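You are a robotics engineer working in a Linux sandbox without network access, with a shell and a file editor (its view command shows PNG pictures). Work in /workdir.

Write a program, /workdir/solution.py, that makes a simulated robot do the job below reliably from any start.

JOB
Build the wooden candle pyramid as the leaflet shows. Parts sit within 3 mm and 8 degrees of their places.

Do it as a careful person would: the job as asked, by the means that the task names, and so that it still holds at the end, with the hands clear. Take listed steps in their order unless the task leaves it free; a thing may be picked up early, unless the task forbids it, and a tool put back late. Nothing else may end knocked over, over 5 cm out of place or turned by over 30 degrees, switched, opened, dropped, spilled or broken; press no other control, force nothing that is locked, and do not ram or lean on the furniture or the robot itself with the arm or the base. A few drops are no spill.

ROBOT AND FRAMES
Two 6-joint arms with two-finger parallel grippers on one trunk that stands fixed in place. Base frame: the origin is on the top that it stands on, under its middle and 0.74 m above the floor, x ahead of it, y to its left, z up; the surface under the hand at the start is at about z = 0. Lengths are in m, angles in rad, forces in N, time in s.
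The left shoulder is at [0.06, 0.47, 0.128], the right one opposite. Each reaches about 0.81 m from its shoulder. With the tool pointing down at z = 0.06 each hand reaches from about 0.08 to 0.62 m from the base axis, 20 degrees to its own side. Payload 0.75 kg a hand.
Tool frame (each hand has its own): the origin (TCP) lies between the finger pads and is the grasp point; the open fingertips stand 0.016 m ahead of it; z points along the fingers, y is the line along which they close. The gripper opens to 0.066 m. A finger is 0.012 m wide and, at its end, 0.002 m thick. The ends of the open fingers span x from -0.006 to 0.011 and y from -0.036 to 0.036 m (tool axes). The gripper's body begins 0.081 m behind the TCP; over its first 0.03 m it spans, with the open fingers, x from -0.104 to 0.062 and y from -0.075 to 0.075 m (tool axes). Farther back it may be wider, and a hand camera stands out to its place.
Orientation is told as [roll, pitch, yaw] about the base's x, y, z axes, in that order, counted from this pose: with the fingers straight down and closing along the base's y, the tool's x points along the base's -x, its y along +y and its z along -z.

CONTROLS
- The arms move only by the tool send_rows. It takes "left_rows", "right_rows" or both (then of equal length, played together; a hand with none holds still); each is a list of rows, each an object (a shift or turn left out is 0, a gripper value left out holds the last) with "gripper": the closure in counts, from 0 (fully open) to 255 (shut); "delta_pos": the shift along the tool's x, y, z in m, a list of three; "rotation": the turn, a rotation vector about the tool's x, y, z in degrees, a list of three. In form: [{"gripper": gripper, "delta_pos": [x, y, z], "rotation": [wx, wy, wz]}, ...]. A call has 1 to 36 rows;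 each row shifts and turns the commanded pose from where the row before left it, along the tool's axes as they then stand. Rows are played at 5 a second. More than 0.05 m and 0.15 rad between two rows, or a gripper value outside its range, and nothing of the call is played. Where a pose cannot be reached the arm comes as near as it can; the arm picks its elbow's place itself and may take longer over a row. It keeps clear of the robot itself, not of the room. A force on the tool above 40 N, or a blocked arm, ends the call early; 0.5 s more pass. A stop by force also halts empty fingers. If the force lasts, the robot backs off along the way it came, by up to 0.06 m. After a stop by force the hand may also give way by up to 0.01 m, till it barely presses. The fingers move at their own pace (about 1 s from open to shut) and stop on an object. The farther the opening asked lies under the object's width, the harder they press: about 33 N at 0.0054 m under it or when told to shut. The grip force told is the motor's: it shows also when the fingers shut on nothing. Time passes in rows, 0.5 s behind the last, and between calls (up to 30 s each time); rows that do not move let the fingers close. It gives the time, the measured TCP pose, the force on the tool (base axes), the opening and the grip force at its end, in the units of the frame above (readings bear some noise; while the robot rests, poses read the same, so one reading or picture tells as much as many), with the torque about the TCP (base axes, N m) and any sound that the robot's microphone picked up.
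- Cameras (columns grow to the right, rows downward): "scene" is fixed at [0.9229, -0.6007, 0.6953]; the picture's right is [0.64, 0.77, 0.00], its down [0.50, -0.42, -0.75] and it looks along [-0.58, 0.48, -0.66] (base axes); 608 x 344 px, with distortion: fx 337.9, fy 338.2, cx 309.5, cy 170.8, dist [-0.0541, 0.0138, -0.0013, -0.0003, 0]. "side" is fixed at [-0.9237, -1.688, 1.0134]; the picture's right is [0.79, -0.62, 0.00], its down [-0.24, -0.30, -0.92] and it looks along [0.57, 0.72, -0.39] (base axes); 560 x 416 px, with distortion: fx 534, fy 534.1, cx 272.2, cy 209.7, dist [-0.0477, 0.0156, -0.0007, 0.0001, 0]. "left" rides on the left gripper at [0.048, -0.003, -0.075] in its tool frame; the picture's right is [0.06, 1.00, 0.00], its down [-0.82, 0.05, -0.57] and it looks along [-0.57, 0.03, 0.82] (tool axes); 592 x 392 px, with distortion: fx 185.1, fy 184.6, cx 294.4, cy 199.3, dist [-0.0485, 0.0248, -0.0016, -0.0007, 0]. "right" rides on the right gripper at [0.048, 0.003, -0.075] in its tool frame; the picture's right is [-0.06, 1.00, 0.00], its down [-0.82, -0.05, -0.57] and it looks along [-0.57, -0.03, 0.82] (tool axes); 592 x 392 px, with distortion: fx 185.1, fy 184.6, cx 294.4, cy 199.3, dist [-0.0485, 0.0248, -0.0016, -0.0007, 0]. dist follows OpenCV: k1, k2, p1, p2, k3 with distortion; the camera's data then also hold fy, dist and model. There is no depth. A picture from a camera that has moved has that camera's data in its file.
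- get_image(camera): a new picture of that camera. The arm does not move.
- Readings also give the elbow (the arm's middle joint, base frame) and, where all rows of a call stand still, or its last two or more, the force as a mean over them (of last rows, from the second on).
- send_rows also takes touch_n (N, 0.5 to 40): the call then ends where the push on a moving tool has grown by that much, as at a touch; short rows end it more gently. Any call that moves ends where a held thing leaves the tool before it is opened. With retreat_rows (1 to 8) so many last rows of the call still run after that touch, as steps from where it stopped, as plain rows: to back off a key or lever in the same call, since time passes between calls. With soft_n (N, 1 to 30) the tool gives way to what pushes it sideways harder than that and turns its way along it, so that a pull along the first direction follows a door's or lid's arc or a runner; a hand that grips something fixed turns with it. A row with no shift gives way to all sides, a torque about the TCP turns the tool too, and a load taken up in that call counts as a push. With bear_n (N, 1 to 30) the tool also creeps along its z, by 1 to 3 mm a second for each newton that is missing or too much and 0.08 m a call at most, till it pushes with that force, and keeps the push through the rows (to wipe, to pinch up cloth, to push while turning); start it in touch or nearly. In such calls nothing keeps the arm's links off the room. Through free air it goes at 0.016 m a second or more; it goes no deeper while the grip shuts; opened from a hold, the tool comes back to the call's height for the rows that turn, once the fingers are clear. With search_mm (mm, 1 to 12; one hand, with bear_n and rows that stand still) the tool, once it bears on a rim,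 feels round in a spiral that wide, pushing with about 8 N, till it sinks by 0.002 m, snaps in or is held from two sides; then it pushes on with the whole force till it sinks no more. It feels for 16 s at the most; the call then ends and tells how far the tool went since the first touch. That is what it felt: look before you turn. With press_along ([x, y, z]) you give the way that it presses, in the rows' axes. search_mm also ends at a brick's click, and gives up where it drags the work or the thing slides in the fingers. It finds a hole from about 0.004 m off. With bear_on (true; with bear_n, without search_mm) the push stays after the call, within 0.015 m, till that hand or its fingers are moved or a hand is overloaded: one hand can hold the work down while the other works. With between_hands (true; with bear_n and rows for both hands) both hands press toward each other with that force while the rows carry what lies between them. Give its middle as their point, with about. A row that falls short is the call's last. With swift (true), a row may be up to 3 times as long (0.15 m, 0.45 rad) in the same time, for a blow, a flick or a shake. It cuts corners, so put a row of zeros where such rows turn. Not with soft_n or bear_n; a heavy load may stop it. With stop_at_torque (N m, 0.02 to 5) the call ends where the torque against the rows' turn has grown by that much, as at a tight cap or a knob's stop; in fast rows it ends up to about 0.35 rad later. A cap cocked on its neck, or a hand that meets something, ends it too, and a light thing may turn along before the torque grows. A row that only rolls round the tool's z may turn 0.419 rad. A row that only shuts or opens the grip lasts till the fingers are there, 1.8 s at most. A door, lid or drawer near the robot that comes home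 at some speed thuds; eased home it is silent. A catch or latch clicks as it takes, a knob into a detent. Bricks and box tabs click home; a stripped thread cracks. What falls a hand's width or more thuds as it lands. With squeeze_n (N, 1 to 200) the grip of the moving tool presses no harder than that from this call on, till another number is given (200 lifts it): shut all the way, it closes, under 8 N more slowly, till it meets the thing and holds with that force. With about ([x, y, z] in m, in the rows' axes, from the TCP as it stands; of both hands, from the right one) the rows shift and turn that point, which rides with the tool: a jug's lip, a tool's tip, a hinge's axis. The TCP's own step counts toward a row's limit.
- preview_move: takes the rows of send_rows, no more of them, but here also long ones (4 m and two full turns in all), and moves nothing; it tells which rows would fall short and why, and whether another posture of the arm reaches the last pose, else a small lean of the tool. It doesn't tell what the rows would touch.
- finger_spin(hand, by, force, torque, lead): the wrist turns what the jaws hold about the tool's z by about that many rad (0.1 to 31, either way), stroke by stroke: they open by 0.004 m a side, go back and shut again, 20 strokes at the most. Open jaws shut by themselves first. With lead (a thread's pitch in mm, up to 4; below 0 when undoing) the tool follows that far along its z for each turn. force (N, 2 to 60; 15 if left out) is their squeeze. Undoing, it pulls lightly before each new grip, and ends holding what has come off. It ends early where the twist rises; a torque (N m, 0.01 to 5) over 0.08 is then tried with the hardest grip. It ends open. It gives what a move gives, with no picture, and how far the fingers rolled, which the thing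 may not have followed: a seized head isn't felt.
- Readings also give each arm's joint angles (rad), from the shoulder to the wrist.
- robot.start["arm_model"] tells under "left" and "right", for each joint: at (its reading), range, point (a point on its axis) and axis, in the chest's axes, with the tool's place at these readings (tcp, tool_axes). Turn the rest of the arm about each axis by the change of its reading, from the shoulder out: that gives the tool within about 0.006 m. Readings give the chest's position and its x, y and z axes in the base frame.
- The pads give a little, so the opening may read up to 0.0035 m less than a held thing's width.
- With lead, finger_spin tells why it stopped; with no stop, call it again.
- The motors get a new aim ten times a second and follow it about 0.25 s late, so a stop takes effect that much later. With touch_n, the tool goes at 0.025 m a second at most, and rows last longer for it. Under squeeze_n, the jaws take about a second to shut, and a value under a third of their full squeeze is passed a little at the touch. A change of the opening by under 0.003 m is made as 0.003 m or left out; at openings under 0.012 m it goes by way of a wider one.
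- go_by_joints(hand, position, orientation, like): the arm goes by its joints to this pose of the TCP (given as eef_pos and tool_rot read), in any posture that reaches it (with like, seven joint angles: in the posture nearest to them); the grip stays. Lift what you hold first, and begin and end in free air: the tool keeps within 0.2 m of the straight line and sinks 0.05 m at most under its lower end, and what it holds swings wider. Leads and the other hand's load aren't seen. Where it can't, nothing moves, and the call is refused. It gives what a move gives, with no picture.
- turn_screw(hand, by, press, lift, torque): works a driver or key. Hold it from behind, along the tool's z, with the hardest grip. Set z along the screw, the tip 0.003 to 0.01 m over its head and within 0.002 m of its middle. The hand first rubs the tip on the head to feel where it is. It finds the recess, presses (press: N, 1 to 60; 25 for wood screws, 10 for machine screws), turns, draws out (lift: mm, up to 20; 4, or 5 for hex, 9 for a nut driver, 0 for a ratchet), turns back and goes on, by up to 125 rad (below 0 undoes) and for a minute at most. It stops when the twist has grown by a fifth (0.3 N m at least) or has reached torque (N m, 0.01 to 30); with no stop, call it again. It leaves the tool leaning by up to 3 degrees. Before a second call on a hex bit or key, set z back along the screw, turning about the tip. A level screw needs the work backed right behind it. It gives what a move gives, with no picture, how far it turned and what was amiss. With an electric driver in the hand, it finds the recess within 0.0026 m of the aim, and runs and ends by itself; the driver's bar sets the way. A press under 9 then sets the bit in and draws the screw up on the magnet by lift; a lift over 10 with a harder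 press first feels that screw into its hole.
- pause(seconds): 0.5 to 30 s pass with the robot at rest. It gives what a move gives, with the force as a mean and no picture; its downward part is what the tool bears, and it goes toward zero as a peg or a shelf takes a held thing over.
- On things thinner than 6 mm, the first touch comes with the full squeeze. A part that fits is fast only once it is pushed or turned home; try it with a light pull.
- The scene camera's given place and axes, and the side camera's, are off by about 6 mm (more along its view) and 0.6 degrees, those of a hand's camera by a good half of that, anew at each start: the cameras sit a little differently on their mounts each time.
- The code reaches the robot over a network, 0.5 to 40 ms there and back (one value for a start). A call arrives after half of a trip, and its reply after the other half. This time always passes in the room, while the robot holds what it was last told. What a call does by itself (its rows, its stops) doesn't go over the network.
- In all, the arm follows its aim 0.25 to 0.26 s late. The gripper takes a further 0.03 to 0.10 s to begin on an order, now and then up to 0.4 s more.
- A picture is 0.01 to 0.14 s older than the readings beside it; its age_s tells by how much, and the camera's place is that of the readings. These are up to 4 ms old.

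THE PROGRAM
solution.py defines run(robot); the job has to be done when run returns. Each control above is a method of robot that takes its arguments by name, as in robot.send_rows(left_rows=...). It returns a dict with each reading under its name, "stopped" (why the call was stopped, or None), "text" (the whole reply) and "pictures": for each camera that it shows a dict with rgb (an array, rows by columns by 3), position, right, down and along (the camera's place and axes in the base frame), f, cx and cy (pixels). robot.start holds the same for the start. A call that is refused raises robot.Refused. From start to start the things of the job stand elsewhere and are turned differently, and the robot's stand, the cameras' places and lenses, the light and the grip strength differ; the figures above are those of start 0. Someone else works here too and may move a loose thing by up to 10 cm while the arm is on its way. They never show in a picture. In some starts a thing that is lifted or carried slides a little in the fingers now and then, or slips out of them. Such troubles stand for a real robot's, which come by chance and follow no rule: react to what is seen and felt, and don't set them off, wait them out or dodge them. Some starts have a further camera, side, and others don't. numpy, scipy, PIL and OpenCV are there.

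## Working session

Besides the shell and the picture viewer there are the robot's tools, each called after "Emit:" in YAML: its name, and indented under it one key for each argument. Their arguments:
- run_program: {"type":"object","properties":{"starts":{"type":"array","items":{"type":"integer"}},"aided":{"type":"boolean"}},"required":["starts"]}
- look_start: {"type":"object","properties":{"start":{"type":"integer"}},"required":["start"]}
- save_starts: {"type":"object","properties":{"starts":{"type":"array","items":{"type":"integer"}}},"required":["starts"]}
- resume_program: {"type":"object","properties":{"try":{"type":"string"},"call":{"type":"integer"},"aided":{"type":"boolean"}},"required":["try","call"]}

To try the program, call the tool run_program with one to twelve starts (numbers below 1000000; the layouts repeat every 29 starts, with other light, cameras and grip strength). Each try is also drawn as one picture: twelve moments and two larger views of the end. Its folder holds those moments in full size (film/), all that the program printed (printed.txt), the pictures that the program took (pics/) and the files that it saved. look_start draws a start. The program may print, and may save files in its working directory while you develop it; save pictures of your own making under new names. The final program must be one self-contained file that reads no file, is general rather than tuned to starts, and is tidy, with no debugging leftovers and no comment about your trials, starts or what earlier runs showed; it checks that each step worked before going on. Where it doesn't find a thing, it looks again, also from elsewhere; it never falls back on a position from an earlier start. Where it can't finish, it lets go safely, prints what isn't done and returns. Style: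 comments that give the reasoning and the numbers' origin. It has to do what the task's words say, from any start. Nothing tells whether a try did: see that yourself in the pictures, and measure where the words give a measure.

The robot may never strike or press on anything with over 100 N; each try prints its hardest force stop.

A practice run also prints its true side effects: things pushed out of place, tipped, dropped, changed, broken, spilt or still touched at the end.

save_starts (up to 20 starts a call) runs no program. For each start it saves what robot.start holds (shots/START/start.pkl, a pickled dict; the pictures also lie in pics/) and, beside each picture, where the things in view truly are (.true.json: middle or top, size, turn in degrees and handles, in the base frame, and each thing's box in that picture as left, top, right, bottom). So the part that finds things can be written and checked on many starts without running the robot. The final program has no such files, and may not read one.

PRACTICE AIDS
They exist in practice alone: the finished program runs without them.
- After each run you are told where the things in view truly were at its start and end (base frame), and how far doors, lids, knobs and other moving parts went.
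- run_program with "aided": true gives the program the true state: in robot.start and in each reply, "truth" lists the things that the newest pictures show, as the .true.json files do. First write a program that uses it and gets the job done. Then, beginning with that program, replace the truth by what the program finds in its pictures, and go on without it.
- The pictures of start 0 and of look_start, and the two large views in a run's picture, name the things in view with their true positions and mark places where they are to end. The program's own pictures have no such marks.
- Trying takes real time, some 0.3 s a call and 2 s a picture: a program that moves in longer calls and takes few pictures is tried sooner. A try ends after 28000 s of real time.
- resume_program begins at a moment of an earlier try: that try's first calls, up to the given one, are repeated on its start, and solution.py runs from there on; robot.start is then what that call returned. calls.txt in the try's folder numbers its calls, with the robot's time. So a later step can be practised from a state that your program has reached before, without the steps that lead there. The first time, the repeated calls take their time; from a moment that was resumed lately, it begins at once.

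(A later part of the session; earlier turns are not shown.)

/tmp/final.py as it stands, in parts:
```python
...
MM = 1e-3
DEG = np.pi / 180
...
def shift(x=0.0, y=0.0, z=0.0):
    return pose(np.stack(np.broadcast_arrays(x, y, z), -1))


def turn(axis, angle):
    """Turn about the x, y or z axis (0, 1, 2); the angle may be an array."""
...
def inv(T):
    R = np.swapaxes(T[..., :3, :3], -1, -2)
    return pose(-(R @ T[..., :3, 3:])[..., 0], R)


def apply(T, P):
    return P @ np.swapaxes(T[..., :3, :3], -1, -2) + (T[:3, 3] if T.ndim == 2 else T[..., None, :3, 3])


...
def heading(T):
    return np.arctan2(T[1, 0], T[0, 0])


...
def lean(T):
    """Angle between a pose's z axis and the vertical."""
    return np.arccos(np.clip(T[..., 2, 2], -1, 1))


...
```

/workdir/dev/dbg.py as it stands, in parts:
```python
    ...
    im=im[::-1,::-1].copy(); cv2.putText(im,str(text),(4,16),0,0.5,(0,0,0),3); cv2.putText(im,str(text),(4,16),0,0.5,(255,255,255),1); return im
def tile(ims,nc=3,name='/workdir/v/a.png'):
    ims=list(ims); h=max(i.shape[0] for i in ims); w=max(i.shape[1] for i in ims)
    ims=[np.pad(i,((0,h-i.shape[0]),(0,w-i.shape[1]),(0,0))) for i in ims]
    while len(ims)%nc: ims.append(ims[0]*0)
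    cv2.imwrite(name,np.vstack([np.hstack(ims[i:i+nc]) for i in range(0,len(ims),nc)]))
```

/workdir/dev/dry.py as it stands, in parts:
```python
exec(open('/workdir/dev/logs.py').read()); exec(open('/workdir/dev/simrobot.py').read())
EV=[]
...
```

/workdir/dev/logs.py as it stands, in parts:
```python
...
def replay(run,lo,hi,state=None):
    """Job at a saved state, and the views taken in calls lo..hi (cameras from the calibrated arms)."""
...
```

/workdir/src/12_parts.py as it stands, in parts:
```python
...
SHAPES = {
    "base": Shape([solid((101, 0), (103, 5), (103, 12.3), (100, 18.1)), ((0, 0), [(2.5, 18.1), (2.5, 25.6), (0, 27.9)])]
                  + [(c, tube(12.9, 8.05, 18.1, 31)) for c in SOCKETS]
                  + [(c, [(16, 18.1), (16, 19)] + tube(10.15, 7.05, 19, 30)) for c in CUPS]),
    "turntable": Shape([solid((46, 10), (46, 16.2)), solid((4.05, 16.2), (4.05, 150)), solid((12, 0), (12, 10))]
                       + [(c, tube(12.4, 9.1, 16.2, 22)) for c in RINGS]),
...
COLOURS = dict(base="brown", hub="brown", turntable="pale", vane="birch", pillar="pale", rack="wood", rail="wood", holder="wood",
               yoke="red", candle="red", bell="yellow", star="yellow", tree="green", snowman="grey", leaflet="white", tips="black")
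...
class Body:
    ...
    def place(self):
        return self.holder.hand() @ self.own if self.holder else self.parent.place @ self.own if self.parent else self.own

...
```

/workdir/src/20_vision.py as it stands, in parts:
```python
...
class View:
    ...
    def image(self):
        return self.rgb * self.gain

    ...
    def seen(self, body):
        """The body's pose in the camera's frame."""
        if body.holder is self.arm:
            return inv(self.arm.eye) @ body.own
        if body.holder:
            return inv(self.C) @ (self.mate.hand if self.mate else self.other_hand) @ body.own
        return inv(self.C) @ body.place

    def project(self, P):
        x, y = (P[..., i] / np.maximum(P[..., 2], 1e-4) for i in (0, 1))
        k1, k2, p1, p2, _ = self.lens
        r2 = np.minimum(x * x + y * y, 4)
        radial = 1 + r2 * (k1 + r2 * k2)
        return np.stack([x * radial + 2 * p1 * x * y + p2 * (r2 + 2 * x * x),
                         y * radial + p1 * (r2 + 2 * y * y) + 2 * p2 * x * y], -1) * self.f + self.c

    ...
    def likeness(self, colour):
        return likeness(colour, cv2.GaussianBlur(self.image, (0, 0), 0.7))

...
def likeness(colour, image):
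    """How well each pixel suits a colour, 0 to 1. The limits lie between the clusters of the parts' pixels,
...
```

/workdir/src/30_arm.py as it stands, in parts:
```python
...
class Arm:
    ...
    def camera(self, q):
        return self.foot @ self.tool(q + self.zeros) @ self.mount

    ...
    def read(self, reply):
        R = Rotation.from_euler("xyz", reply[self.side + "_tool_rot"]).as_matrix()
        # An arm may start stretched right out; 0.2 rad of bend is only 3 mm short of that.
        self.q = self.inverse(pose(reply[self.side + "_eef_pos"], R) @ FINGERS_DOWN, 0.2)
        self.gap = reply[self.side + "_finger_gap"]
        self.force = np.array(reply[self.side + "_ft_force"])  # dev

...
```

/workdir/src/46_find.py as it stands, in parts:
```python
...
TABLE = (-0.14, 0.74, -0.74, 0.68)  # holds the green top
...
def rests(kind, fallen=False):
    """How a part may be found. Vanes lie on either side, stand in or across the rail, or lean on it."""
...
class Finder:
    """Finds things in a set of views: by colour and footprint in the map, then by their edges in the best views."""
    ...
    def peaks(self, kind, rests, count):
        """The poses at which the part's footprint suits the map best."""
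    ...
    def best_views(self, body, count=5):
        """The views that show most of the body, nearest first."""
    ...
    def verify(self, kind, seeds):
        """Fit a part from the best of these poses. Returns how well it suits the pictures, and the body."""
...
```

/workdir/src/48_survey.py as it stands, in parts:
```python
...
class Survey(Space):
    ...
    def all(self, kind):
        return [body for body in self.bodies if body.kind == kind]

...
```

```bash
cd /workdir && cat /tmp/t26.py | head -30; sed -n 1,40p src/46_find.py; grep -n "^def stencil" -A14 src/46_find.py; grep -n "def find(self, kind" -A26 src/46_find.py | tail -8; grep -n "COLOURS *=" -A6 src/*.py | cut -c1-200
```

```text
exec(open('/tmp/cal.py').read())
import time
flips=[]
_t=turn_over
def turn_over(views,body):
    r=_t(views,body)
    if r: flips.append(np.round(body.place[:2,3],3).tolist())
    return r
for run in sys.argv[1:]:
    S,V=offline(run); C,sweep,close,ok=calib(S,V); flips.clear(); t=time.time()
    S.find=lambda finder,kind,count=1,last=None: finder.find(kind,count,last)[0]
    done=S.take_stock(Finder(sweep+close,TABLE,S.bodies))
    st=pickle.load(open(states(run)[min(states(run))],'rb')); S0=Job(Fake(st['start'])); set_state(S0,st)
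    d=[min((change(a.place,b.place) for b in S0.all('vane')),key=lambda c:np.linalg.norm(c[:3])) for a in S.all('vane')]
    print(run,done,'%.0fs'%(time.time()-t),[round(np.linalg.norm(c[3:])/DEG) for c in d],flips,flush=True)
# ---------------------------------------------------------------------------- finding things

class Map:
    """Pictures laid over one another as seen from above, on a grid over a region (x0, x1, y0, y1)."""

    CELL = 2.5 * MM

    def __init__(self, views, region):
        self.views, self.corner = views, np.array(region[::2])
        self.x, self.y = np.meshgrid(np.arange(*region[:2], self.CELL), np.arange(*region[2:], self.CELL), indexing="ij")
        self.sights = {}

    def cells(self, P):
        return tuple(np.clip(np.round((P[..., i] - self.corner[i]) / self.CELL), 0, self.x.shape[i] - 1).astype(int) for i in (0, 1))

    def lay(self, images, masks, z):
        """The mean of the images at height z, near and steep sights counting most."""
        if z not in self.sights:
            self.sights[z] = []
            for view in self.views:
                P = apply(inv(view.C), np.c_[self.x.ravel(), self.y.ravel(), np.full(self.x.size, z)])
                far = np.linalg.norm(P, axis=1)
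                cells = np.flatnonzero((far < 0.55) & (P[:, 2] > 0.55 * far))
                uv = view.project(P[cells])
                good = view.covers(P[cells], uv)
                u, v = np.round(uv[good]).astype(np.int32).T
                self.sights[z].append((cells[good].astype(np.int32), v * int(view.size[0]) + u,
                                       (abs(view.C[2, 3] - z) ** 3 / far[cells[good]] ** 6).astype(np.float16)))
        total, weights = np.zeros(self.x.size, np.float32), np.full(self.x.size, 1.0, np.float32)
        for (cells, pixels, weight), image, mask in zip(self.sights[z], images, masks):
            weight = weight.astype(np.float32) * mask.ravel()[pixels]
            total[cells] += weight * image.ravel()[pixels]
            weights[cells] += weight
        return (total / weights).reshape(self.x.shape)


TABLE = (-0.14, 0.74, -0.74, 0.68)  # holds the green top
PERIOD = dict(base=120, turntable=120, yoke=120, hub=60, rack=180, star=180, rail=360, vane=360, leaflet=360)  # symmetries, degrees


58:def stencil(points):
59-    """Per layer of 10 mm, the weights that compare a footprint with the 5 mm around it."""
60-    points = points[points[:, 2] < 55 * MM]
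61-    half = int(np.abs(points[:, :2]).max() / Map.CELL) + 5
62-    layer = np.zeros((2 * half + 1, 2 * half + 1), np.uint8)
63-    i, j = np.round(points[:, :2] / Map.CELL).astype(int).T + half
64-    np.maximum.at(layer, (i, j), 1 + np.clip(points[:, 2] / (10 * MM), 0, 4).astype(np.uint8))
65-    layer = cv2.morphologyEx(layer, cv2.MORPH_CLOSE, np.ones((3, 3)))
66-    near, wide = (cv2.dilate(layer, cv2.getStructuringElement(cv2.MORPH_ELLIPSE, (k, k))) for k in (3, 7))
67-    ring = wide * (near == 0)
68-    return {(10 * k - 5) * MM: ((layer == k) / np.count_nonzero(layer) - 0.8 * (ring == k) / np.count_nonzero(ring)).astype(np.float32)
69-            for k in np.unique(layer[layer > 0]).tolist()}
70-
71-
72-class Finder:
225-        return found, doubts
226-
227-
228-def stands(body):
229-    """Whether a loose body is upright on the bare table, where it can only slide and turn."""
230-    return body.kind != "vane" and lean(body.own) < 0.1 and body.own[2, 3] < 6 * MM
231-
232-
src/12_parts.py:37:COLOURS = dict(base="brown", hub="brown", turntable="pale", vane="birch", pillar="pale", rack="wood", rail="wood", holder="wood",
src/12_parts.py-38-               yoke="red", candle="red", bell="yellow", star="yellow", tree="green", snowman="grey", leaflet="white", tips="black")
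src/12_parts.py-39-FIGURES = ["bell", "tree", "snowman"]  # counter-clockwise from above, as the leaflet has them
src/12_parts.py-40-FRONT = np.pi  # the bearing on the base of the cup that the leaflet has in front
src/12_parts.py-41-# Directions in a part that can point up when it has fallen (faces of its convex hull under its centre of mass).
src/12_parts.py-42-FALLEN = dict(vane=[(0, 0.22, -0.97), (0, 0.71, -0.71), (-0.19, -0.68, 0.71)], tree=[(0.97, 0, -0.25)], snowman=[(1, 0, -0.1)],
src/12_parts.py-43-              bell=[(1, 0, -0.12)], pillar=[(1, 0, 0)], candle=[(1, 0, 0)], star=[(0, 1, 0)], yoke=[],
```

```bash
cd /workdir && cat > /tmp/t35.py <<'E'
exec(open('/workdir/dev/logs.py').read())
S,V=replay('054_start191',0,82)
vs=S.all('vane'); b=min(vs,key=lambda b:np.linalg.norm(b.place[:3,3]-[0.487,-0.258,0.027]))
print(b.place.round(2),apply(b.place,b.shape.middle).round(3))
ims=[]
for v in V:
    v.C=v.expected=v.arm.camera(v.q)
F=Finder(V,TABLE,[x for x in S.bodies if x is not b])
for v in F.best_views(b,4):
    P=apply(v.seen(b),b.shape.middle[None]); uv=v.project(P)[0]
    a=cv2.getRectSubPix(np.ascontiguousarray(v.image.astype(np.float32)),(160,160),tuple(map(float,uv)))
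    l=cv2.getRectSubPix(v.likeness('wood' if COLOURS['vane']=='wood' else COLOURS['vane']).astype(np.float32),(160,160),tuple(map(float,uv)))
    m=cv2.getRectSubPix(F.masks[V.index(v)].astype(np.float32),(160,160),tuple(map(float,uv)))
    a=a[:,:,::-1]; a=a*255/max(a.max(),1e-6)
    ims.append(np.vstack([a,np.dstack([l*255*m,l*255*m,l*255])]))
cv2.imwrite('/workdir/v/a.png',cv2.resize(np.hstack(ims),None,fx=2,fy=2))
for k,T in enumerate(F.peaks('vane',rests('vane'),24)): print(k,apply(T,b.shape.middle)[:2].round(3),end='; ')
E
python3 /tmp/t35.py
```

```text
[[-0.95 -0.31 -0.02  0.49]
 [ 0.31 -0.94 -0.11 -0.26]
 [ 0.01 -0.11  0.99  0.03]
 [ 0.    0.    0.    1.  ]] [ 0.45 -0.25  0.03]
0 [ 0.45 -0.33]; 1 [0.01 0.04]; 2 [ 0.42 -0.36]; 3 [ 0.04 -0.03]; 4 [ 0.45 -0.36]; 5 [ 0.   -0.04]; 6 [ 0.45 -0.16]; 7 [0.04 0.01]; 8 [ 0.72 -0.4 ]; 9 [0.73 0.48]; 10 [0.72 0.45]; 11 [ 0.73 -0.36]; 12 [0.73 0.56]; 13 [ 0.46 -0.3 ]; 14 [0.72 0.63]; 15 [0.06 0.64]; 16 [ 0.45 -0.22]; 17 [ 0.42 -0.33]; 18 [ 0.72 -0.34]; 19 [0.73 0.59]; 20 [ 0.72 -0.3 ]; 21 [0.72 0.41]; 22 [ 0.73 -0.26]; 23 [ 0.73 -0.42]; [ WARN:0@3.510] global loadsave.cpp:1063 imwrite_ Unsupported depth image for selected encoder is fallbacked to CV_8U.
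```

```bash
cd /workdir && ls src && wc -l src/*.py && grep -n "doubts" src/*.py | head -30
```

```text
00_head.py
10_shape.py
12_parts.py
20_vision.py
30_arm.py
40_space.py
45_calibrate.py
46_find.py
48_survey.py
50_grasp.py
55_take.py
60_put.py
70_job.py
   103 src/00_head.py
   171 src/10_shape.py
   100 src/12_parts.py
   277 src/20_vision.py
   198 src/30_arm.py
   185 src/40_space.py
    79 src/45_calibrate.py
   315 src/46_find.py
   206 src/48_survey.py
   237 src/50_grasp.py
   225 src/55_take.py
   198 src/60_put.py
   244 src/70_job.py
  2538 total
src/46_find.py:218:        doubts = []
src/46_find.py:224:                doubts.append(apply(body.place, body.shape.middle))
src/46_find.py:225:        return found, doubts
src/48_survey.py:146:        found, doubts = finder.find(kind, count, last)
src/48_survey.py:147:        for spot in doubts[:count - len(found)]:
```

View /workdir/v/a.png

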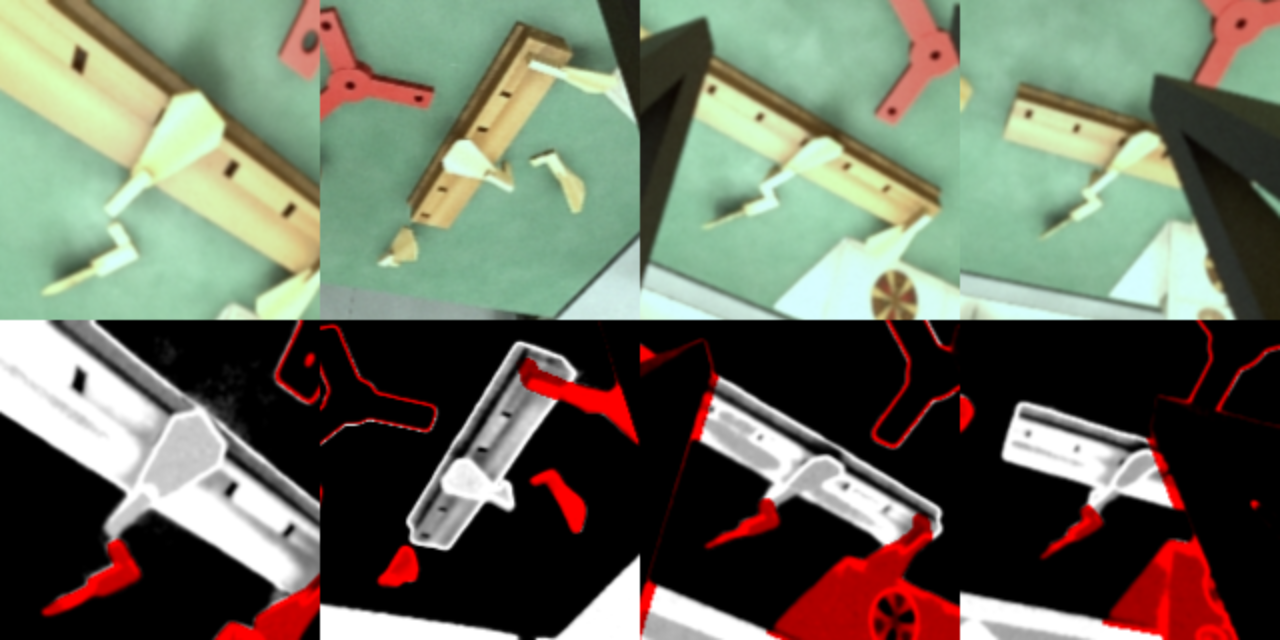

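```bash
cd /workdir && cat src/48_survey.py
```

```text
# ---------------------------------------------------------------------------- the first look round

# Until the table has been seen, the hands stay above a slab that holds the tallest part (the spindle, 150 mm)
# and clear of a wedge that holds the leaflet on its stand.
UNSEEN = Shape(hulls=[prism(rectangle(-200, 800, -800, 800), 0, 160),
                      [(x, y, z) for y in (-420, 420) for x, z in ((410, 0), (800, 0), (555, 270), (800, 270))]])
PARTS = dict(turntable=1, yoke=1, hub=1, tree=1, bell=1, vane=6, snowman=1)  # those that lie loose, easiest first


def overhead(arm, degrees, out, tilt, z=0.23):
    """Joints for a hand above the table: its bearing and distance from the shoulder and its outward tilt."""
    return arm.joints(pose(arm.shoulder * [1, 1, 0]) @ turn(2, arm.sign * degrees * DEG) @ shift(out, 0, z)
                      @ turn(1, -tilt * DEG) @ FINGERS_DOWN)


def aimed(centre, distance, elevation, count):
    """Random camera poses that show a point in the part of the picture that the fingers leave free."""
    return (pose(centre) @ turn(2, RANDOM.uniform(-np.pi, np.pi, count)) @ turn(1, (90 + RANDOM.uniform(*elevation, count)) * DEG)
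            @ turn(2, RANDOM.normal(np.pi / 2, 0.5, count)) @ shift(z=-RANDOM.uniform(*distance, count))
            @ turn(0, -RANDOM.uniform(0.0, 0.45, count)))


def surroundings(point):
    """The region that holds a large part if that has been moved by 0.1 m from this point."""
    return point[[0, 0, 1, 1]] + [-0.24, 0.24, -0.24, 0.24]


def drum(centre, radius, top):
    """A solid that stands for a part of the table not known at present (radius in mm)."""
    return Shape([solid((radius, 0), (radius, top / MM))]), pose(centre * [1, 1, 0])


class Survey(Space):
    """Gets to know the arms and the table."""

    base = None

    def rest(self, arm):
        """Fold the arm away, above its own side, with the base in sight if that can be."""
        stops = [overhead(arm, degrees, 0.24, 0, 0.26) for degrees in (-20, 15, -55)]
        if self.base:
            eye = np.array([0.22, 0.42 * arm.sign, 0.37])
            x, y, z = self.base.place[:3, 3] - eye
            camera = pose(eye) @ turn(2, np.arctan2(y, x)) @ turn(1, np.arctan2(np.hypot(x, y), z) - 0.35) @ turn(2, np.pi / 2)
            stops.insert(0, arm.joints(camera @ inv(arm.eye)))
        for q in filter(lambda q: np.isfinite(q).all(), stops):
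            if np.abs(q - arm.q).max() < 0.05 or self.clearance(arm, q[None])[0] > 10 * MM and self.travel(arm, q):
                arm.local = np.eye(4)
                if not arm.held and arm.gap < 0.05:
                    arm.grip(WIDEST)  # out of the camera's way
                return
        raise Trouble(f"the {arm.side} arm finds no way back")

    def tour(self, arm, stops):
        """Pictures from those of the stops that can be reached, nearest next."""
        stops = [q for q in stops if np.isfinite(q).all() and self.clearance(arm, q[None])[0] > 10 * MM]
        views = []
        while stops:
            if self.travel(arm, stops.pop(int(np.argmin([np.abs(q - arm.q).max() for q in stops])))):
                views.append(self.look(arm))
        return views

    def sweeps(self, offset=0):
        """Each arm looks down on its side of the table, in two arcs round its foot."""
        views = []
        for arm in self.arms:
            if not arm.held:
                self.rest(arm.other)
                views += self.tour(arm, [overhead(arm, degrees + offset, 0.24, -10) for degrees in (-108, -72, -36, 0, 36)]
                                   + [overhead(arm, degrees + offset, 0.41, 18) for degrees in (-82, -58, -34, -10, 14)])
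                self.rest(arm)
        return views

    def around(self, arm, centre, count, distance=(0.22, 0.34), elevation=(35, 88)):
        """Pictures of a place from postures that differ as much as they can."""
        Q = arm.joints(aimed(centre, distance, elevation, 3000) @ inv(arm.eye))
        Q = Q[(Q[:, 4] > 0.4) & (np.abs(Q[:, 5]) < 2.2) & (np.abs(Q[:, 3]) < 1.6)][:400]
        Q = Q[self.clearance(arm, Q) > 12 * MM]
        stops = list(Q[:1])
        while 0 < len(stops) < count:
            stops.append(Q[np.min([np.linalg.norm((Q - q) * [2, 2, 2, 1, 1, 0.7], axis=1) for q in stops], 0).argmax()])
        return self.tour(arm, stops)

    def survey(self):
        for _ in range(2):
            try:
                return self.look_round()
            except SETBACKS as setback:
                note("TROUBLE", repr(setback))
                print(f"Looking round again: {setback}.")
        self.look_round()

    def look_round(self):
        self.base, self.bodies[:], self.unseen = None, [], [(UNSEEN, np.eye(4))]
        first = [View(arm, arm.q, [], self.robot.start["pictures"][arm.side]) for arm in self.arms]
        for arm in self.arms:
            arm.sync()
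        for arm, view in zip(self.arms, first):
            self.rest(arm)
            find_fingers([view, self.look(arm)])
        views = self.sweeps()
        place = next(Finder(views, TABLE, []).peaks("base", rests("base"), 1), None)
        if place is None:
            raise Trouble("the base is not to be seen")
        self.base = Body("base", place)
        self.bodies.append(self.base)
        calibration = Calibration(self.arms, self.base)
        for arm in self.arms:
            close = self.around(arm, self.base.place[:3, 3], 8)
            if sum(calibration.add(view) for view in close) < 4:
                raise Trouble(f"the {arm.side} camera can't make out the base")
            views += close
            self.rest(arm)
        # The base looks the same from three sides; the one that is most square to the table counts as its front.
        self.base.own = min(self.base.own @ BEARINGS[::8], key=lambda T: abs(wrapped(heading(T), 90)))
        for view in views:
            view.C = view.expected = view.arm.camera(view.q)
        # What is missed may have been moved between the pictures, so each new round uses its own alone.
        # Or glare may weaken its match, so each is content with a little less.
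        for k, offset in enumerate((0, 12, -12, 6)):
            if self.take_stock(Finder(self.sweeps(offset) if k else views, TABLE, self.bodies, slack=0.06 * k)):
                self.unseen = []
                return
        raise Trouble("not all parts are to be found")

    def all(self, kind):
        return [body for body in self.bodies if body.kind == kind]

    def take_stock(self, finder):
        """Find what is not known yet. True if nothing is missing then."""
        complete = True
        for kind, count in dict(leaflet=1, rack=1, rail=1, holder=1, **PARTS).items():
            for body in self.find(finder, kind, count - len(self.all(kind))):
                self.bodies += [body] + self.contents(finder, body)
            complete &= len(self.all(kind)) == count
        return complete

    def free_arms(self, point):
        """The arms that hold nothing, the nearer one first."""
        return sorted((arm for arm in self.arms if not arm.held), key=lambda arm: np.linalg.norm(arm.shoulder - point))

    def find(self, finder, kind, count=1, last=None):
        """Up to `count` parts of a kind. If too few show clearly, the likeliest places get a closer look."""
        found, doubts = finder.find(kind, count, last)
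        for spot in doubts[:count - len(found)]:
            arm = self.free_arms(spot)[0]
            self.rest(arm.other)
            views = self.around(arm, spot, 4, (0.18, 0.3))
            note("closer", kind, spot, len(views))
            for body in Finder(views, surroundings(spot), finder.known, finder.beds).find(kind, 1, last)[0]:
                finder.accept(body)
                found.append(body)
        return found

    def contents(self, finder, stand):
        """The parts that stand in the rack (pillars in one row, candles in the other) or in the star's holder."""
        found = []
        if stand.kind == "rack":
            rows = [[shift(x * MM, y * MM, 8 * MM) for y in (-60, 0, 60)] for x in (30, -30)]
            red = [finder.colour_at("red", (stand.place @ row @ shift(z=35 * MM))[:, :3, 3]) for row in rows]
            note("rows", *red)
            kinds = ("pillar", "candle") if red[1] > red[0] else ("candle", "pillar")
            found = [Body(kind, T, stand) for kind, row in zip(kinds, rows) for T in row]
        elif stand.kind == "holder":
            found = [Body("star", shift(z=4.3 * MM), stand)]
            self.confirm(finder.best_views(found[0]), found[0])
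        for body in found:
            finder.accept(body)
        return found

    def riders(self, body):
        """The parts on a wheel, which show its turn better than it does itself."""
        return [b for b in self.bodies if b.parent is body and body.spins]

    def audit(self, views, reach, bodies=None):
        """See that the things within reach of these views are still where they were."""
        near = [b for b in bodies or self.bodies if not (b.holder or b.excused or b.kind == "leaflet")
                and min(np.linalg.norm(apply(view.seen(b), b.shape.middle)) for view in views) < reach] if views else []
        if near:
            memory = Memory(near, views)
            found = fit(views, {body: play(body) for body in near})
            note("audit", " ".join("%s %.2f/%d" % (b.kind[:3], s, n) for b, (s, n) in found.items() if n > 10))
            memory.restore()
            for body, (share, count) in found.items():
                # At a glance, a wheel that has turned by a spoke looks much the same, so only small turns are allowed.
                if share < SEEN - 0.05 and count > 25 and not self.confirm(views, body, 24):
                    if not (body.parent in near and self.confirm(views, body.parent, 24) and self.confirm(views, body, 24)):
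                        raise Lost(body)

    def confirm(self, views, body, span=180):
        """Whether a body is close to where it is thought to be. A wheel may have turned there by `span` degrees."""
        riders = self.riders(body)
        free = {link: play(link, 1 if link in riders else 2) for link in body.chain + riders}
        start = Memory(free, views)
        if body.spins:
            found = fit_turned(views, free, body, min(span, 90) if body.kind == "star" else span)
        else:
            found = fit(views, free, WIDE_FIT)
        own, (share, count) = body.own, overall(found, [body] + riders)
        note("confirm", body, share, count)
        start.restore()
        if share > SEEN + 0.08 and count > 20:
            body.own = own
        return body.own is own
```

```bash
cd /workdir && cat src/46_find.py; cat /tmp/t35.py
```

```text
# ---------------------------------------------------------------------------- finding things

class Map:
    """Pictures laid over one another as seen from above, on a grid over a region (x0, x1, y0, y1)."""

    CELL = 2.5 * MM

    def __init__(self, views, region):
        self.views, self.corner = views, np.array(region[::2])
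        self.x, self.y = np.meshgrid(np.arange(*region[:2], self.CELL), np.arange(*region[2:], self.CELL), indexing="ij")
        self.sights = {}

    def cells(self, P):
        return tuple(np.clip(np.round((P[..., i] - self.corner[i]) / self.CELL), 0, self.x.shape[i] - 1).astype(int) for i in (0, 1))

    def lay(self, images, masks, z):
        """The mean of the images at height z, near and steep sights counting most."""
        if z not in self.sights:
            self.sights[z] = []
            for view in self.views:
                P = apply(inv(view.C), np.c_[self.x.ravel(), self.y.ravel(), np.full(self.x.size, z)])
                far = np.linalg.norm(P, axis=1)
                cells = np.flatnonzero((far < 0.55) & (P[:, 2] > 0.55 * far))
                uv = view.project(P[cells])
                good = view.covers(P[cells], uv)
                u, v = np.round(uv[good]).astype(np.int32).T
                self.sights[z].append((cells[good].astype(np.int32), v * int(view.size[0]) + u,
                                       (abs(view.C[2, 3] - z) ** 3 / far[cells[good]] ** 6).astype(np.float16)))
        total, weights = np.zeros(self.x.size, np.float32), np.full(self.x.size, 1.0, np.float32)
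        for (cells, pixels, weight), image, mask in zip(self.sights[z], images, masks):
            weight = weight.astype(np.float32) * mask.ravel()[pixels]
            total[cells] += weight * image.ravel()[pixels]
            weights[cells] += weight
        return (total / weights).reshape(self.x.shape)


TABLE = (-0.14, 0.74, -0.74, 0.68)  # holds the green top
PERIOD = dict(base=120, turntable=120, yoke=120, hub=60, rack=180, star=180, rail=360, vane=360, leaflet=360)  # symmetries, degrees


def resting(kind, up, raised=0.0):
    """The pose in which a part lies on the table with this direction of its own pointing up."""
    R = Rotation.align_vectors([UP], [unit(np.array(up, float))])[0].as_matrix()
    middle = R @ SHAPES[kind].middle * (kind == "vane" or up[2] < 1)
    return pose((-middle[0], -middle[1], raised - (SHAPES[kind].surface @ R[2]).min()), R)


def rests(kind, fallen=False):
    """How a part may be found. Vanes lie on either side, stand in or across the rail, or lean on it."""
    if kind == "vane":
        usual = [resting(kind, up) for up in ((0.16, -0.98, 0.09), (0.18, 0.98, 0), (0.35, 0, 0.94), (-0.2, 0, 0.98))]
        usual.append(resting(kind, UP, 8 * MM))
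    else:
        usual = [np.eye(4)]
    return usual + [resting(kind, up) for up in FALLEN.get(kind, ()) if fallen]


def stencil(points):
    """Per layer of 10 mm, the weights that compare a footprint with the 5 mm around it."""
    points = points[points[:, 2] < 55 * MM]
    half = int(np.abs(points[:, :2]).max() / Map.CELL) + 5
    layer = np.zeros((2 * half + 1, 2 * half + 1), np.uint8)
    i, j = np.round(points[:, :2] / Map.CELL).astype(int).T + half
    np.maximum.at(layer, (i, j), 1 + np.clip(points[:, 2] / (10 * MM), 0, 4).astype(np.uint8))
    layer = cv2.morphologyEx(layer, cv2.MORPH_CLOSE, np.ones((3, 3)))
    near, wide = (cv2.dilate(layer, cv2.getStructuringElement(cv2.MORPH_ELLIPSE, (k, k))) for k in (3, 7))
    ring = wide * (near == 0)
    return {(10 * k - 5) * MM: ((layer == k) / np.count_nonzero(layer) - 0.8 * (ring == k) / np.count_nonzero(ring)).astype(np.float32)
            for k in np.unique(layer[layer > 0]).tolist()}


class Finder:
    """Finds things in a set of views: by colour and footprint in the map, then by their edges in the best views."""

    # Search score plus share of edges found: 1 to 2 on the right thing, about 0.5 on others, at worst 1.2.
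    SURE, LIKELY, UNLIKELY = 1.35, 1.12, 0.7

    def __init__(self, views, region, known, beds=("rail",), slack=0.0):
        self.views, self.map, self.known, self.beds, self.slack = views, Map(views, region), [], beds, slack
        self.masks = [view.open_to([]) for view in views]
        green = self.map.lay((view.likeness("table") for view in views), self.masks, 0.0) > 0.6
        cells = np.argwhere(cv2.morphologyEx(green.astype(np.uint8), cv2.MORPH_OPEN, np.ones((9, 9))))
        top = np.zeros(green.shape, np.uint8)
        if len(cells):
            cv2.fillConvexPoly(top, np.round(cv2.boxPoints(cv2.minAreaRect(cells[:, ::-1].astype(np.float32)))).astype(np.int32), 1)
        self.on_table = cv2.erode(top, np.ones((15, 15))) > 0
        self.relief = np.zeros(green.shape)  # how high the low things reach that a part may lie on
        for body in known:
            self.accept(body)

    def accept(self, body):
        """Count a body as explained. Beds stay in the pictures, since what is sought may lie on them."""
        self.known.append(body)
        P = apply(body.place, body.shape.surface)
        P = P[P[:, 2] < 40 * MM]
        np.maximum.at(self.relief, self.map.cells(P), P[:, 2])
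        self.relief = cv2.morphologyEx(self.relief, cv2.MORPH_CLOSE, np.ones((5, 5)))
        if body.kind not in self.beds:
            self.masks = [mask * view.open_to([body], hands=False) for mask, view in zip(self.masks, self.views)]

    def peaks(self, kind, rests, count):
        """The poses at which the part's footprint suits the map best."""
        layers, shape = {}, SHAPES[kind]
        images = [view.likeness(COLOURS[kind]).astype(np.float16) for view in self.views]
        step = min(15, np.degrees(8 * MM / shape.radius))
        poses = [turn(2, a * DEG) @ rest for rest in rests
                 for a in ((-4, 0, 4) if kind == "leaflet" else np.arange(0, 360 if lean(rest) > 0.05 else PERIOD.get(kind, 1), step))]
        best, which = np.full(self.map.x.shape, -1.0, np.float32), np.zeros(self.map.x.shape, int)
        for k, T in enumerate(poses):
            score = 0
            for z, weights in stencil(apply(T, shape.surface)).items():
                if z not in layers:
                    layers[z] = self.map.lay(images, self.masks, z)
                score = score + cv2.filter2D(layers[z], -1, weights, borderType=cv2.BORDER_CONSTANT)
            which[score > best], best = k, np.maximum(best, score)
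        best[~self.on_table] = -1
        while count and best.max() > 0.1:
            at, count = np.unravel_index(best.argmax(), best.shape), count - 1
            yield shift(self.map.x[at], self.map.y[at]) @ poses[which[at]]
            best[np.hypot(self.map.x - self.map.x[at], self.map.y - self.map.y[at]) < max(0.02, 0.6 * shape.radius)] = -1

    def colour_at(self, colour, points):
        """How well the pictures suit a colour at these points, summed over all that show them."""
        total = 0.0
        for view in self.views:
            P = apply(inv(view.C), points)
            uv = view.project(P)
            total += (view.covers(P, uv) * likeness(colour, view.sample(view.image, uv[None]))).sum()
        return total

    def plausible(self, body):
        """Whether a body rests on the table or on something known, and is inside of neither. A part also has to be
        within an arm's reach and off the table's rim, which looks much like a thing that lies."""
        skin = apply(body.own, body.shape.skin)
        far = np.linalg.norm(np.abs(skin[:, :2].mean(0)) - SHOULDER[:2])
        if body.kind in FALLEN and (far > 0.67 or self.on_table[self.map.cells(skin)].mean() < 0.8):
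            return False
        touching = np.max([(b.shape.distance(apply(inv(b.place), skin)) < 1.5 * MM).mean() for b in self.known] + [0])
        return touching < 0.3 and -4 * MM < skin[:, 2].min() < (np.inf if touching else 5 * MM)

    def best_views(self, body, count=5):
        """The views that show most of the body, nearest first."""
        worth = []
        for view, mask in zip(self.views, self.masks):
            P = apply(view.seen(body), body.shape.skin[::1 + len(body.shape.skin) // 40])
            uv = view.project(P)
            worth.append((view.covers(P, uv) * view.sample(mask, uv[None])[0]).mean() ** 2 / np.linalg.norm(P.mean(0)))
        return [self.views[k] for k in np.argsort(worth)[::-1][:count] if worth[k] > 0.3]

    def verify(self, kind, seeds):
        """Fit a part from the best of these poses. Returns how well it suits the pictures, and the body."""
        body = Body(kind, seeds[0])
        views = self.best_views(body)
        if not views:
            return 0.0, body
        for view in views:
            view.bodies, view.C = self.known, view.expected
        search(views, body, looseness(body, 5, 8), seeds, 300)
        score = search(views, body, looseness(body, 2, 4), count=300)[0][0]
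        share, count = fit(views, {body: looseness(body, 3, 5)})[body]
        if share > SEEN:
            turn_over(views, body)
        shown = min(count / 45, 1)  # a few edges of a body that is all but hidden will suit anything
        return (score + share) * shown * self.plausible(body), body

    def seeds(self, kind, T):
        """T and the poses that have much the same footprint."""
        middle = pose(SHAPES[kind].middle)
        if kind == "vane":
            centre = T @ middle
            level = pose(centre[:3, 3] * [1, 1, 0]) @ turn(2, heading(T))
            return [T] + [level @ turn(2, way - heading(rest)) @ rest for rest in rests(kind) for way in (0, np.pi)]
        if lean(T) > 1:
            return [T, T @ middle @ turn(0, np.pi) @ inv(middle)]
        steps = {"rail": 180, "rack": 180, "base": 15, "turntable": 15, "hub": 15, "star": 30}.get(kind)
        return [T @ middle @ turn(2, a * DEG) @ inv(middle) for a in range(0, PERIOD[kind], steps)] if steps else [T]

    def tumbled(self, kind, T, count=30):
        """Poses about T in which a part lies on whatever is under it: rolled at random about its long axis, then
        tipped until its middle is lowest."""
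        shape, long_axis = SHAPES[kind], 0 if kind == "vane" else 2
        skin = SLIM[shape] - shape.middle
        centre = (apply(T, shape.middle) + RANDOM.normal(size=(count, 1, 3)) * 5 * MM) * [1, 1, 0]
        poses = turn(2, np.pi * np.arange(count)) @ pose(R=T[:3, :3]) @ turn(long_axis, RANDOM.uniform(-np.pi, np.pi, count))
        for step in (0.25, 0.2, 0.15, 0.1, 0.05):
            tips = RANDOM.normal(size=(12 * count, 6)) * [0, 0, 0, step, step, 0]
            tries = pose(centre) @ motion(tips).reshape(count, 12, 4, 4) @ pose(R=poses[:, None, :3, :3])
            P = apply(tries, skin)
            tries[..., 2, 3] = (self.relief[self.map.cells(P)] - P[..., 2]).max(2)
            poses = tries[np.arange(count), tries[..., 2, 3].argmin(1)]
        return list(poses @ pose(-shape.middle))

    def candidates(self, kind, count, last):
        """Fits of a part with their scores. One that was lost at the pose `last` may have come straight down, or lie anyhow."""
        fallen = last is not None and kind in FALLEN
        if fallen and last[2, 3] > 10 * MM:
            yield self.verify(kind, list(shift(z=-np.arange(0, last[2, 3], 8 * MM)) @ last))
        floor = cv2.morphologyEx(self.relief, cv2.MORPH_OPEN, np.ones((13, 13))) * fallen  # the beds without their sockets
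        for T in self.peaks(kind, rests(kind, fallen), 2 * count + 8):
            T = shift(z=floor[self.map.cells(apply(T, SHAPES[kind].middle))]) @ T
            best = self.verify(kind, self.seeds(kind, T))
            if (fallen or kind == "vane") and best[0] < self.SURE:
                best = max(best, self.verify(kind, self.tumbled(kind, T)), key=lambda found: found[0])
            yield best

    def find(self, kind, count=1, last=None):
        """Up to `count` parts of a kind that are not known yet, and the places of doubtful ones, likeliest first."""
        found, others = [], []
        for score, body in self.candidates(kind, count, last) if count else ():
            note('find', kind, score, body.place[:3, 3])
            if score < self.SURE:
                others.append((score, body))
                continue
            self.accept(body)
            found.append(body)
            if len(found) == count:
                return found, []
        doubts = []
        for score, body in sorted(others, key=lambda other: -other[0]):
            if score > self.LIKELY - self.slack and len(found) < count and self.plausible(body):
                self.accept(body)
                found.append(body)
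            elif score > self.UNLIKELY:
                doubts.append(apply(body.place, body.shape.middle))
        return found, doubts


def stands(body):
    """Whether a loose body is upright on the bare table, where it can only slide and turn."""
    return body.kind != "vane" and lean(body.own) < 0.1 and body.own[2, 3] < 6 * MM


def looseness(body, mm, degrees):
    """The spread with which a loose body is sought."""
    if not stands(body):
        return upright_spread(body.own, mm, degrees, body.shape.middle)
    degrees = min(degrees, np.degrees(2 * mm * MM / body.shape.radius))
    return upright_spread(body.own, (mm, mm, 0.5), (0.3, 0.3, degrees if body.kind in PERIOD else 0.01))


SEEN = 0.25  # share of its edges found: 0.35 to 0.75 on a thing that is there, about 0.1 on one that isn't


def play(body, scale=1.0):
    """How far a body may be from where it is thought to be: in the fingers, in its seat, or on the table."""
    if body.holder:
        return spread(inv(body.own) @ PAD, (1.2, 0.25, 1.2), (0.7, 2, 0.7)) * scale
    yaw = min(4, np.degrees(3 * MM / body.shape.radius)) if body.kind in PERIOD else 0.01
    if body.parent:
        tilt = dict(turntable=0.4, yoke=0.4, vane=2).get(body.kind, 1)
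        return spread(np.eye(4), 0.4, (tilt, tilt, 1.3 if body.kind == "vane" else yaw)) * scale
    if not stands(body):
        return upright_spread(body.own, 2, 2, body.shape.middle) * scale
    return upright_spread(body.own, (2, 2, 1.5), (0.5, 0.5, yaw)) * scale


class Memory:
    """Keeps the poses of some bodies and cameras, to go back to them."""

    def __init__(self, bodies, views):
        self.bodies, self.views = {body: body.own for body in bodies}, {view: view.C for view in views}

    def restore(self):
        for body, own in self.bodies.items():
            body.own = own
        for view, C in self.views.items():
            view.C = C


def overall(found, bodies):
    """The share of these bodies' edges that a fit found, and their number."""
    shares, numbers = np.array([found[body] for body in bodies]).T
    return shares @ numbers / max(numbers.sum(), 1), numbers.sum()


def refit(views, free, body, afresh=True):
    """Like fit, but one body, which may have slid, is also sought more widely if asked or if it shows badly."""
    start, found = body.own, fit(views, free)
    if afresh or found[body][0] < SEEN + 0.1:
        near, body.own = Memory(free, views), start
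        search(views, body, play(body, 3.5))
        again = fit(views, free)
        if again[body][0] > found[body][0] + 0.05:
            return again
        near.restore()
    return found


def turn_over(views, body):
    """Turn a loose vane's pose over if that suits the pictures better, and say so. Its bar and blade look the same
    either way; the peg, which tells, makes up 0.1 to 0.3 of its edges."""
    if body.kind != "vane" or body.parent:
        return False
    start, shares = Memory([body], views), []
    for T in (np.eye(4), shift(z=15 * MM) @ turn(0, np.pi)):
        start.restore()
        body.own = body.own @ T
        shares.append(fit(views, {body: play(body)})[body][0])
    if shares[1] > shares[0] + 0.06:
        return True
    start.restore()
    return False


def fit_turned(views, free, wheel, span):
    """Like fit, but from all turns of a wheel within `span` degrees either way; the one that shows most edges stays."""
    start, results = Memory(free, views), []
    for degrees in range(-span, span + 1, 6):
        start.restore()
        wheel.own = wheel.own @ turn(2, degrees * DEG)
        found = fit(views, free)
        results.append((overall(found, free)[0] - 1e-4 * abs(degrees), found, Memory(free, views)))
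    _, found, best = max(results, key=lambda result: result[0])
    best.restore()
    return found
exec(open('/workdir/dev/logs.py').read())
S,V=replay('054_start191',0,82)
vs=S.all('vane'); b=min(vs,key=lambda b:np.linalg.norm(b.place[:3,3]-[0.487,-0.258,0.027]))
print(b.place.round(2),apply(b.place,b.shape.middle).round(3))
ims=[]
for v in V:
    v.C=v.expected=v.arm.camera(v.q)
F=Finder(V,TABLE,[x for x in S.bodies if x is not b])
for v in F.best_views(b,4):
    P=apply(v.seen(b),b.shape.middle[None]); uv=v.project(P)[0]
    a=cv2.getRectSubPix(np.ascontiguousarray(v.image.astype(np.float32)),(160,160),tuple(map(float,uv)))
    l=cv2.getRectSubPix(v.likeness('wood' if COLOURS['vane']=='wood' else COLOURS['vane']).astype(np.float32),(160,160),tuple(map(float,uv)))
    m=cv2.getRectSubPix(F.masks[V.index(v)].astype(np.float32),(160,160),tuple(map(float,uv)))
    a=a[:,:,::-1]; a=a*255/max(a.max(),1e-6)
    ims.append(np.vstack([a,np.dstack([l*255*m,l*255*m,l*255])]))
cv2.imwrite('/workdir/v/a.png',cv2.resize(np.hstack(ims),None,fx=2,fy=2))
for k,T in enumerate(F.peaks('vane',rests('vane'),24)): print(k,apply(T,b.shape.middle)[:2].round(3),end='; ')
```

```bash
cd /workdir && grep -n -A3 '"rail"\|rail=' src/12_parts.py | head -20; cat > /tmp/t36.py <<'E'
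exec(open('/workdir/dev/logs.py').read())
import time
S,V=replay('054_start191',0,82)
vs=S.all('vane'); b=min(vs,key=lambda b:np.linalg.norm(b.place[:3,3]-[0.487,-0.258,0.027]))
rail=S.all('rail')[0]
for x in vs: print((apply(inv(rail.place)@x.place,x.shape.middle)*1000).round(0), np.degrees(heading(inv(rail.place)@x.place)).round(0), np.degrees(lean(x.place)).round(0))
print(SHAPES['rail'].surface.min(0),SHAPES['rail'].surface.max(0))
print(len(V))
E
python3 /tmp/t36.py; cat /tmp/t26.py
```

```text
30:    "rail": Shape((), [prism(rectangle(-12, 36, -141, 141), 8, 26), prism(rectangle(-14, 36, -141, 141), 0, 8)],
31-                  [level(rectangle(-5.5, 5.5, y - 3.3, y + 3.3), 26) for y in range(-125, 126, 50)]),
32-    "leaflet": Shape(hulls=[[(x, y, z) for y in (-210, 210) for x, z in ((0, 0), (3, 0), (144, 265.5), (147, 265.5))],
33-                            prism(rectangle(3, 200, -210, 210), 0, 3)]),
--
37:COLOURS = dict(base="brown", hub="brown", turntable="pale", vane="birch", pillar="pale", rack="wood", rail="wood", holder="wood",
38-               yoke="red", candle="red", bell="yellow", star="yellow", tree="green", snowman="grey", leaflet="white", tips="black")
39-FIGURES = ["bell", "tree", "snowman"]  # counter-clockwise from above, as the leaflet has them
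40-FRONT = np.pi  # the bearing on the base of the cup that the leaflet has in front
[-277.  131.   15.] 54.0 85.0
[-357.    5.   16.] -145.0 85.0
[  11. -230.   13.] 81.0 82.0
[134. -32.  11.] -35.0 83.0
[ 40. 125.  26.] -0.0 1.0
[ 20. -18.  27.] 163.0 7.0
[-0.01 -0.14  0.  ] [0.04 0.14 0.03]
38
exec(open('/tmp/cal.py').read())
import time
flips=[]
_t=turn_over
def turn_over(views,body):
    r=_t(views,body)
    if r: flips.append(np.round(body.place[:2,3],3).tolist())
    return r
for run in sys.argv[1:]:
    S,V=offline(run); C,sweep,close,ok=calib(S,V); flips.clear(); t=time.time()
    S.find=lambda finder,kind,count=1,last=None: finder.find(kind,count,last)[0]
    done=S.take_stock(Finder(sweep+close,TABLE,S.bodies))
    st=pickle.load(open(states(run)[min(states(run))],'rb')); S0=Job(Fake(st['start'])); set_state(S0,st)
    d=[min((change(a.place,b.place) for b in S0.all('vane')),key=lambda c:np.linalg.norm(c[:3])) for a in S.all('vane')]
    print(run,done,'%.0fs'%(time.time()-t),[round(np.linalg.norm(c[3:])/DEG) for c in d],flips,flush=True)
```

```bash
cd /workdir && cat > /tmp/t37.py <<'E'
exec(open('/workdir/dev/logs.py').read())
import time
S,V=replay('054_start191',0,82)
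vs=S.all('vane'); b=min(vs,key=lambda b:np.linalg.norm(b.place[:3,3]-[0.487,-0.258,0.027]))
rail=S.all('rail')[0]
for v in V:
    v.C=v.expected=v.arm.camera(v.q)
F=Finder(V,TABLE,[x for x in S.bodies if x is not b])
for rep in range(2):
  for y in range(-125,126,25):
    t=time.time()
    seeds=[rail.place@shift(x*MM,y*MM)@turn(2,(a+way)*DEG)@rest for x in (10,25) for a in (-18,0,18) for way in (0,180) for rest in rests('vane')[2:]]
    s,body=F.verify('vane',seeds)
    print(y,'%.2f'%s,(apply(inv(rail.place)@body.place,body.shape.middle)*1000).round(0),'%.1fs'%(time.time()-t),end=' | ')
  print()
E
python3 /tmp/t37.py; sed -n '/^def search/,/^def /p' src/20_vision.py
```

```text
-125 0.00 [  -1. -134.   30.] 2.1s | -100 0.00 [   7. -106.   16.] 1.9s | -75 0.00 [  0. -78.  30.] 2.0s | -50 0.00 [ 30. -39.  19.] 2.1s | -25 0.00 [ 20. -18.  28.] 2.0s | 0 1.51 [ 20. -18.  29.] 2.2s | 25 0.57 [ 7.  5. 40.] 2.2s | 50 0.00 [33. 49. 18.] 1.8s | 75 0.00 [15. 83. 26.] 2.0s | 100 0.00 [ 26. 113.  10.] 2.3s | 125 0.00 [ 40. 124.  26.] 2.0s | 
-125 0.00 [   1. -130.   32.] 1.9s | -100 0.00 [   9. -104.   19.] 2.0s | -75 0.00 [ 10. -65.  21.] 1.8s | -50 0.00 [ 23. -36.  15.] 2.0s | -25 1.54 [ 20. -18.  28.] 2.0s | 0 0.00 [ 20. -18.  29.] 2.1s | 25 0.54 [10. 17. 32.] 2.0s | 50 0.00 [36. 45. 18.] 2.0s | 75 0.00 [15. 83. 26.] 1.9s | 100 0.00 [ 36. 114.  16.] 2.0s | 125 0.00 [ 40. 124.  27.] 2.2s | 
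def search(views, body, motions, starts=None, count=700):
    """Random search for a body about its pose, or about each of several, with normal numbers put through
    `motions`. It narrows in from a blurred picture to a sharp one and returns the best score."""
    results = []
    for start in [body.own] if starts is None else starts:
        body.own = start
        sights, size = [], 1.0
        for view in views:
            (points, uv, normal, outline, weight), = view.edges([body])
            if len(points) > 5:
                some = RANDOM.choice(len(points), min(len(points), 110), replace=False, p=weight / weight.sum())
                T = view.seen(body)
                sights.append((view, T, points[some], normal[some], outline[some], weight.sum() ** 0.5))
                moved = view.project(apply(T @ motion(RANDOM.normal(size=(20, 6)) @ motions.T), points[some]))
                size = max(size, np.median(np.abs(moved - uv[some])) * 1.5)
        best, scale, top = np.zeros((1, 6)), 1.0, -1.0
        while sights and scale * size > 0.45:
            blur = 5.0 if scale * size > 12 else 2.5 if scale * size > 4 else 1.0
            n = count if scale == 1 else count // 3
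            tries = np.vstack([best, best[RANDOM.integers(len(best), size=n)] + scale * RANDOM.normal(size=(n, 6))])
            moves, score = motion(tries @ motions.T), -0.004 * (tries ** 2).sum(1)
            for view, T, points, normal, outline, share in sights:
                uv, field = view.project(apply(T @ moves, points)), view.field(COLOURS[body.kind], blur)
                value, (nx, ny) = view.sample(field, uv), normal.T
                value = (value[..., 0] * (nx ** 2 - ny ** 2) + value[..., 1] * 2 * nx * ny).mean(1)
                if outline.any():
                    across = normal[outline] * (1 + blur)
                    inner, outer = (view.sample(field, uv[:, outline] + s * across)[..., 2].mean(1) for s in (-1, 1))
                    value += 0.6 * inner - 0.3 * outer
                score += value * share / sum(s[-1] for s in sights)
            order = np.argsort(-score)
            best, top, scale = tries[order[:6]], score[order[0]], scale * 0.4
        results.append((top, start @ motion(motions @ best[0])))
    results.sort(key=lambda r: -r[0])
    body.own = results[0][1]
    return results


WIDE_FIT = (10, 4.0), (5, 2.0), (3, 1.2), (3, 0.9)


def fit(views, free, stages=WIDE_FIT[1:]):
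```

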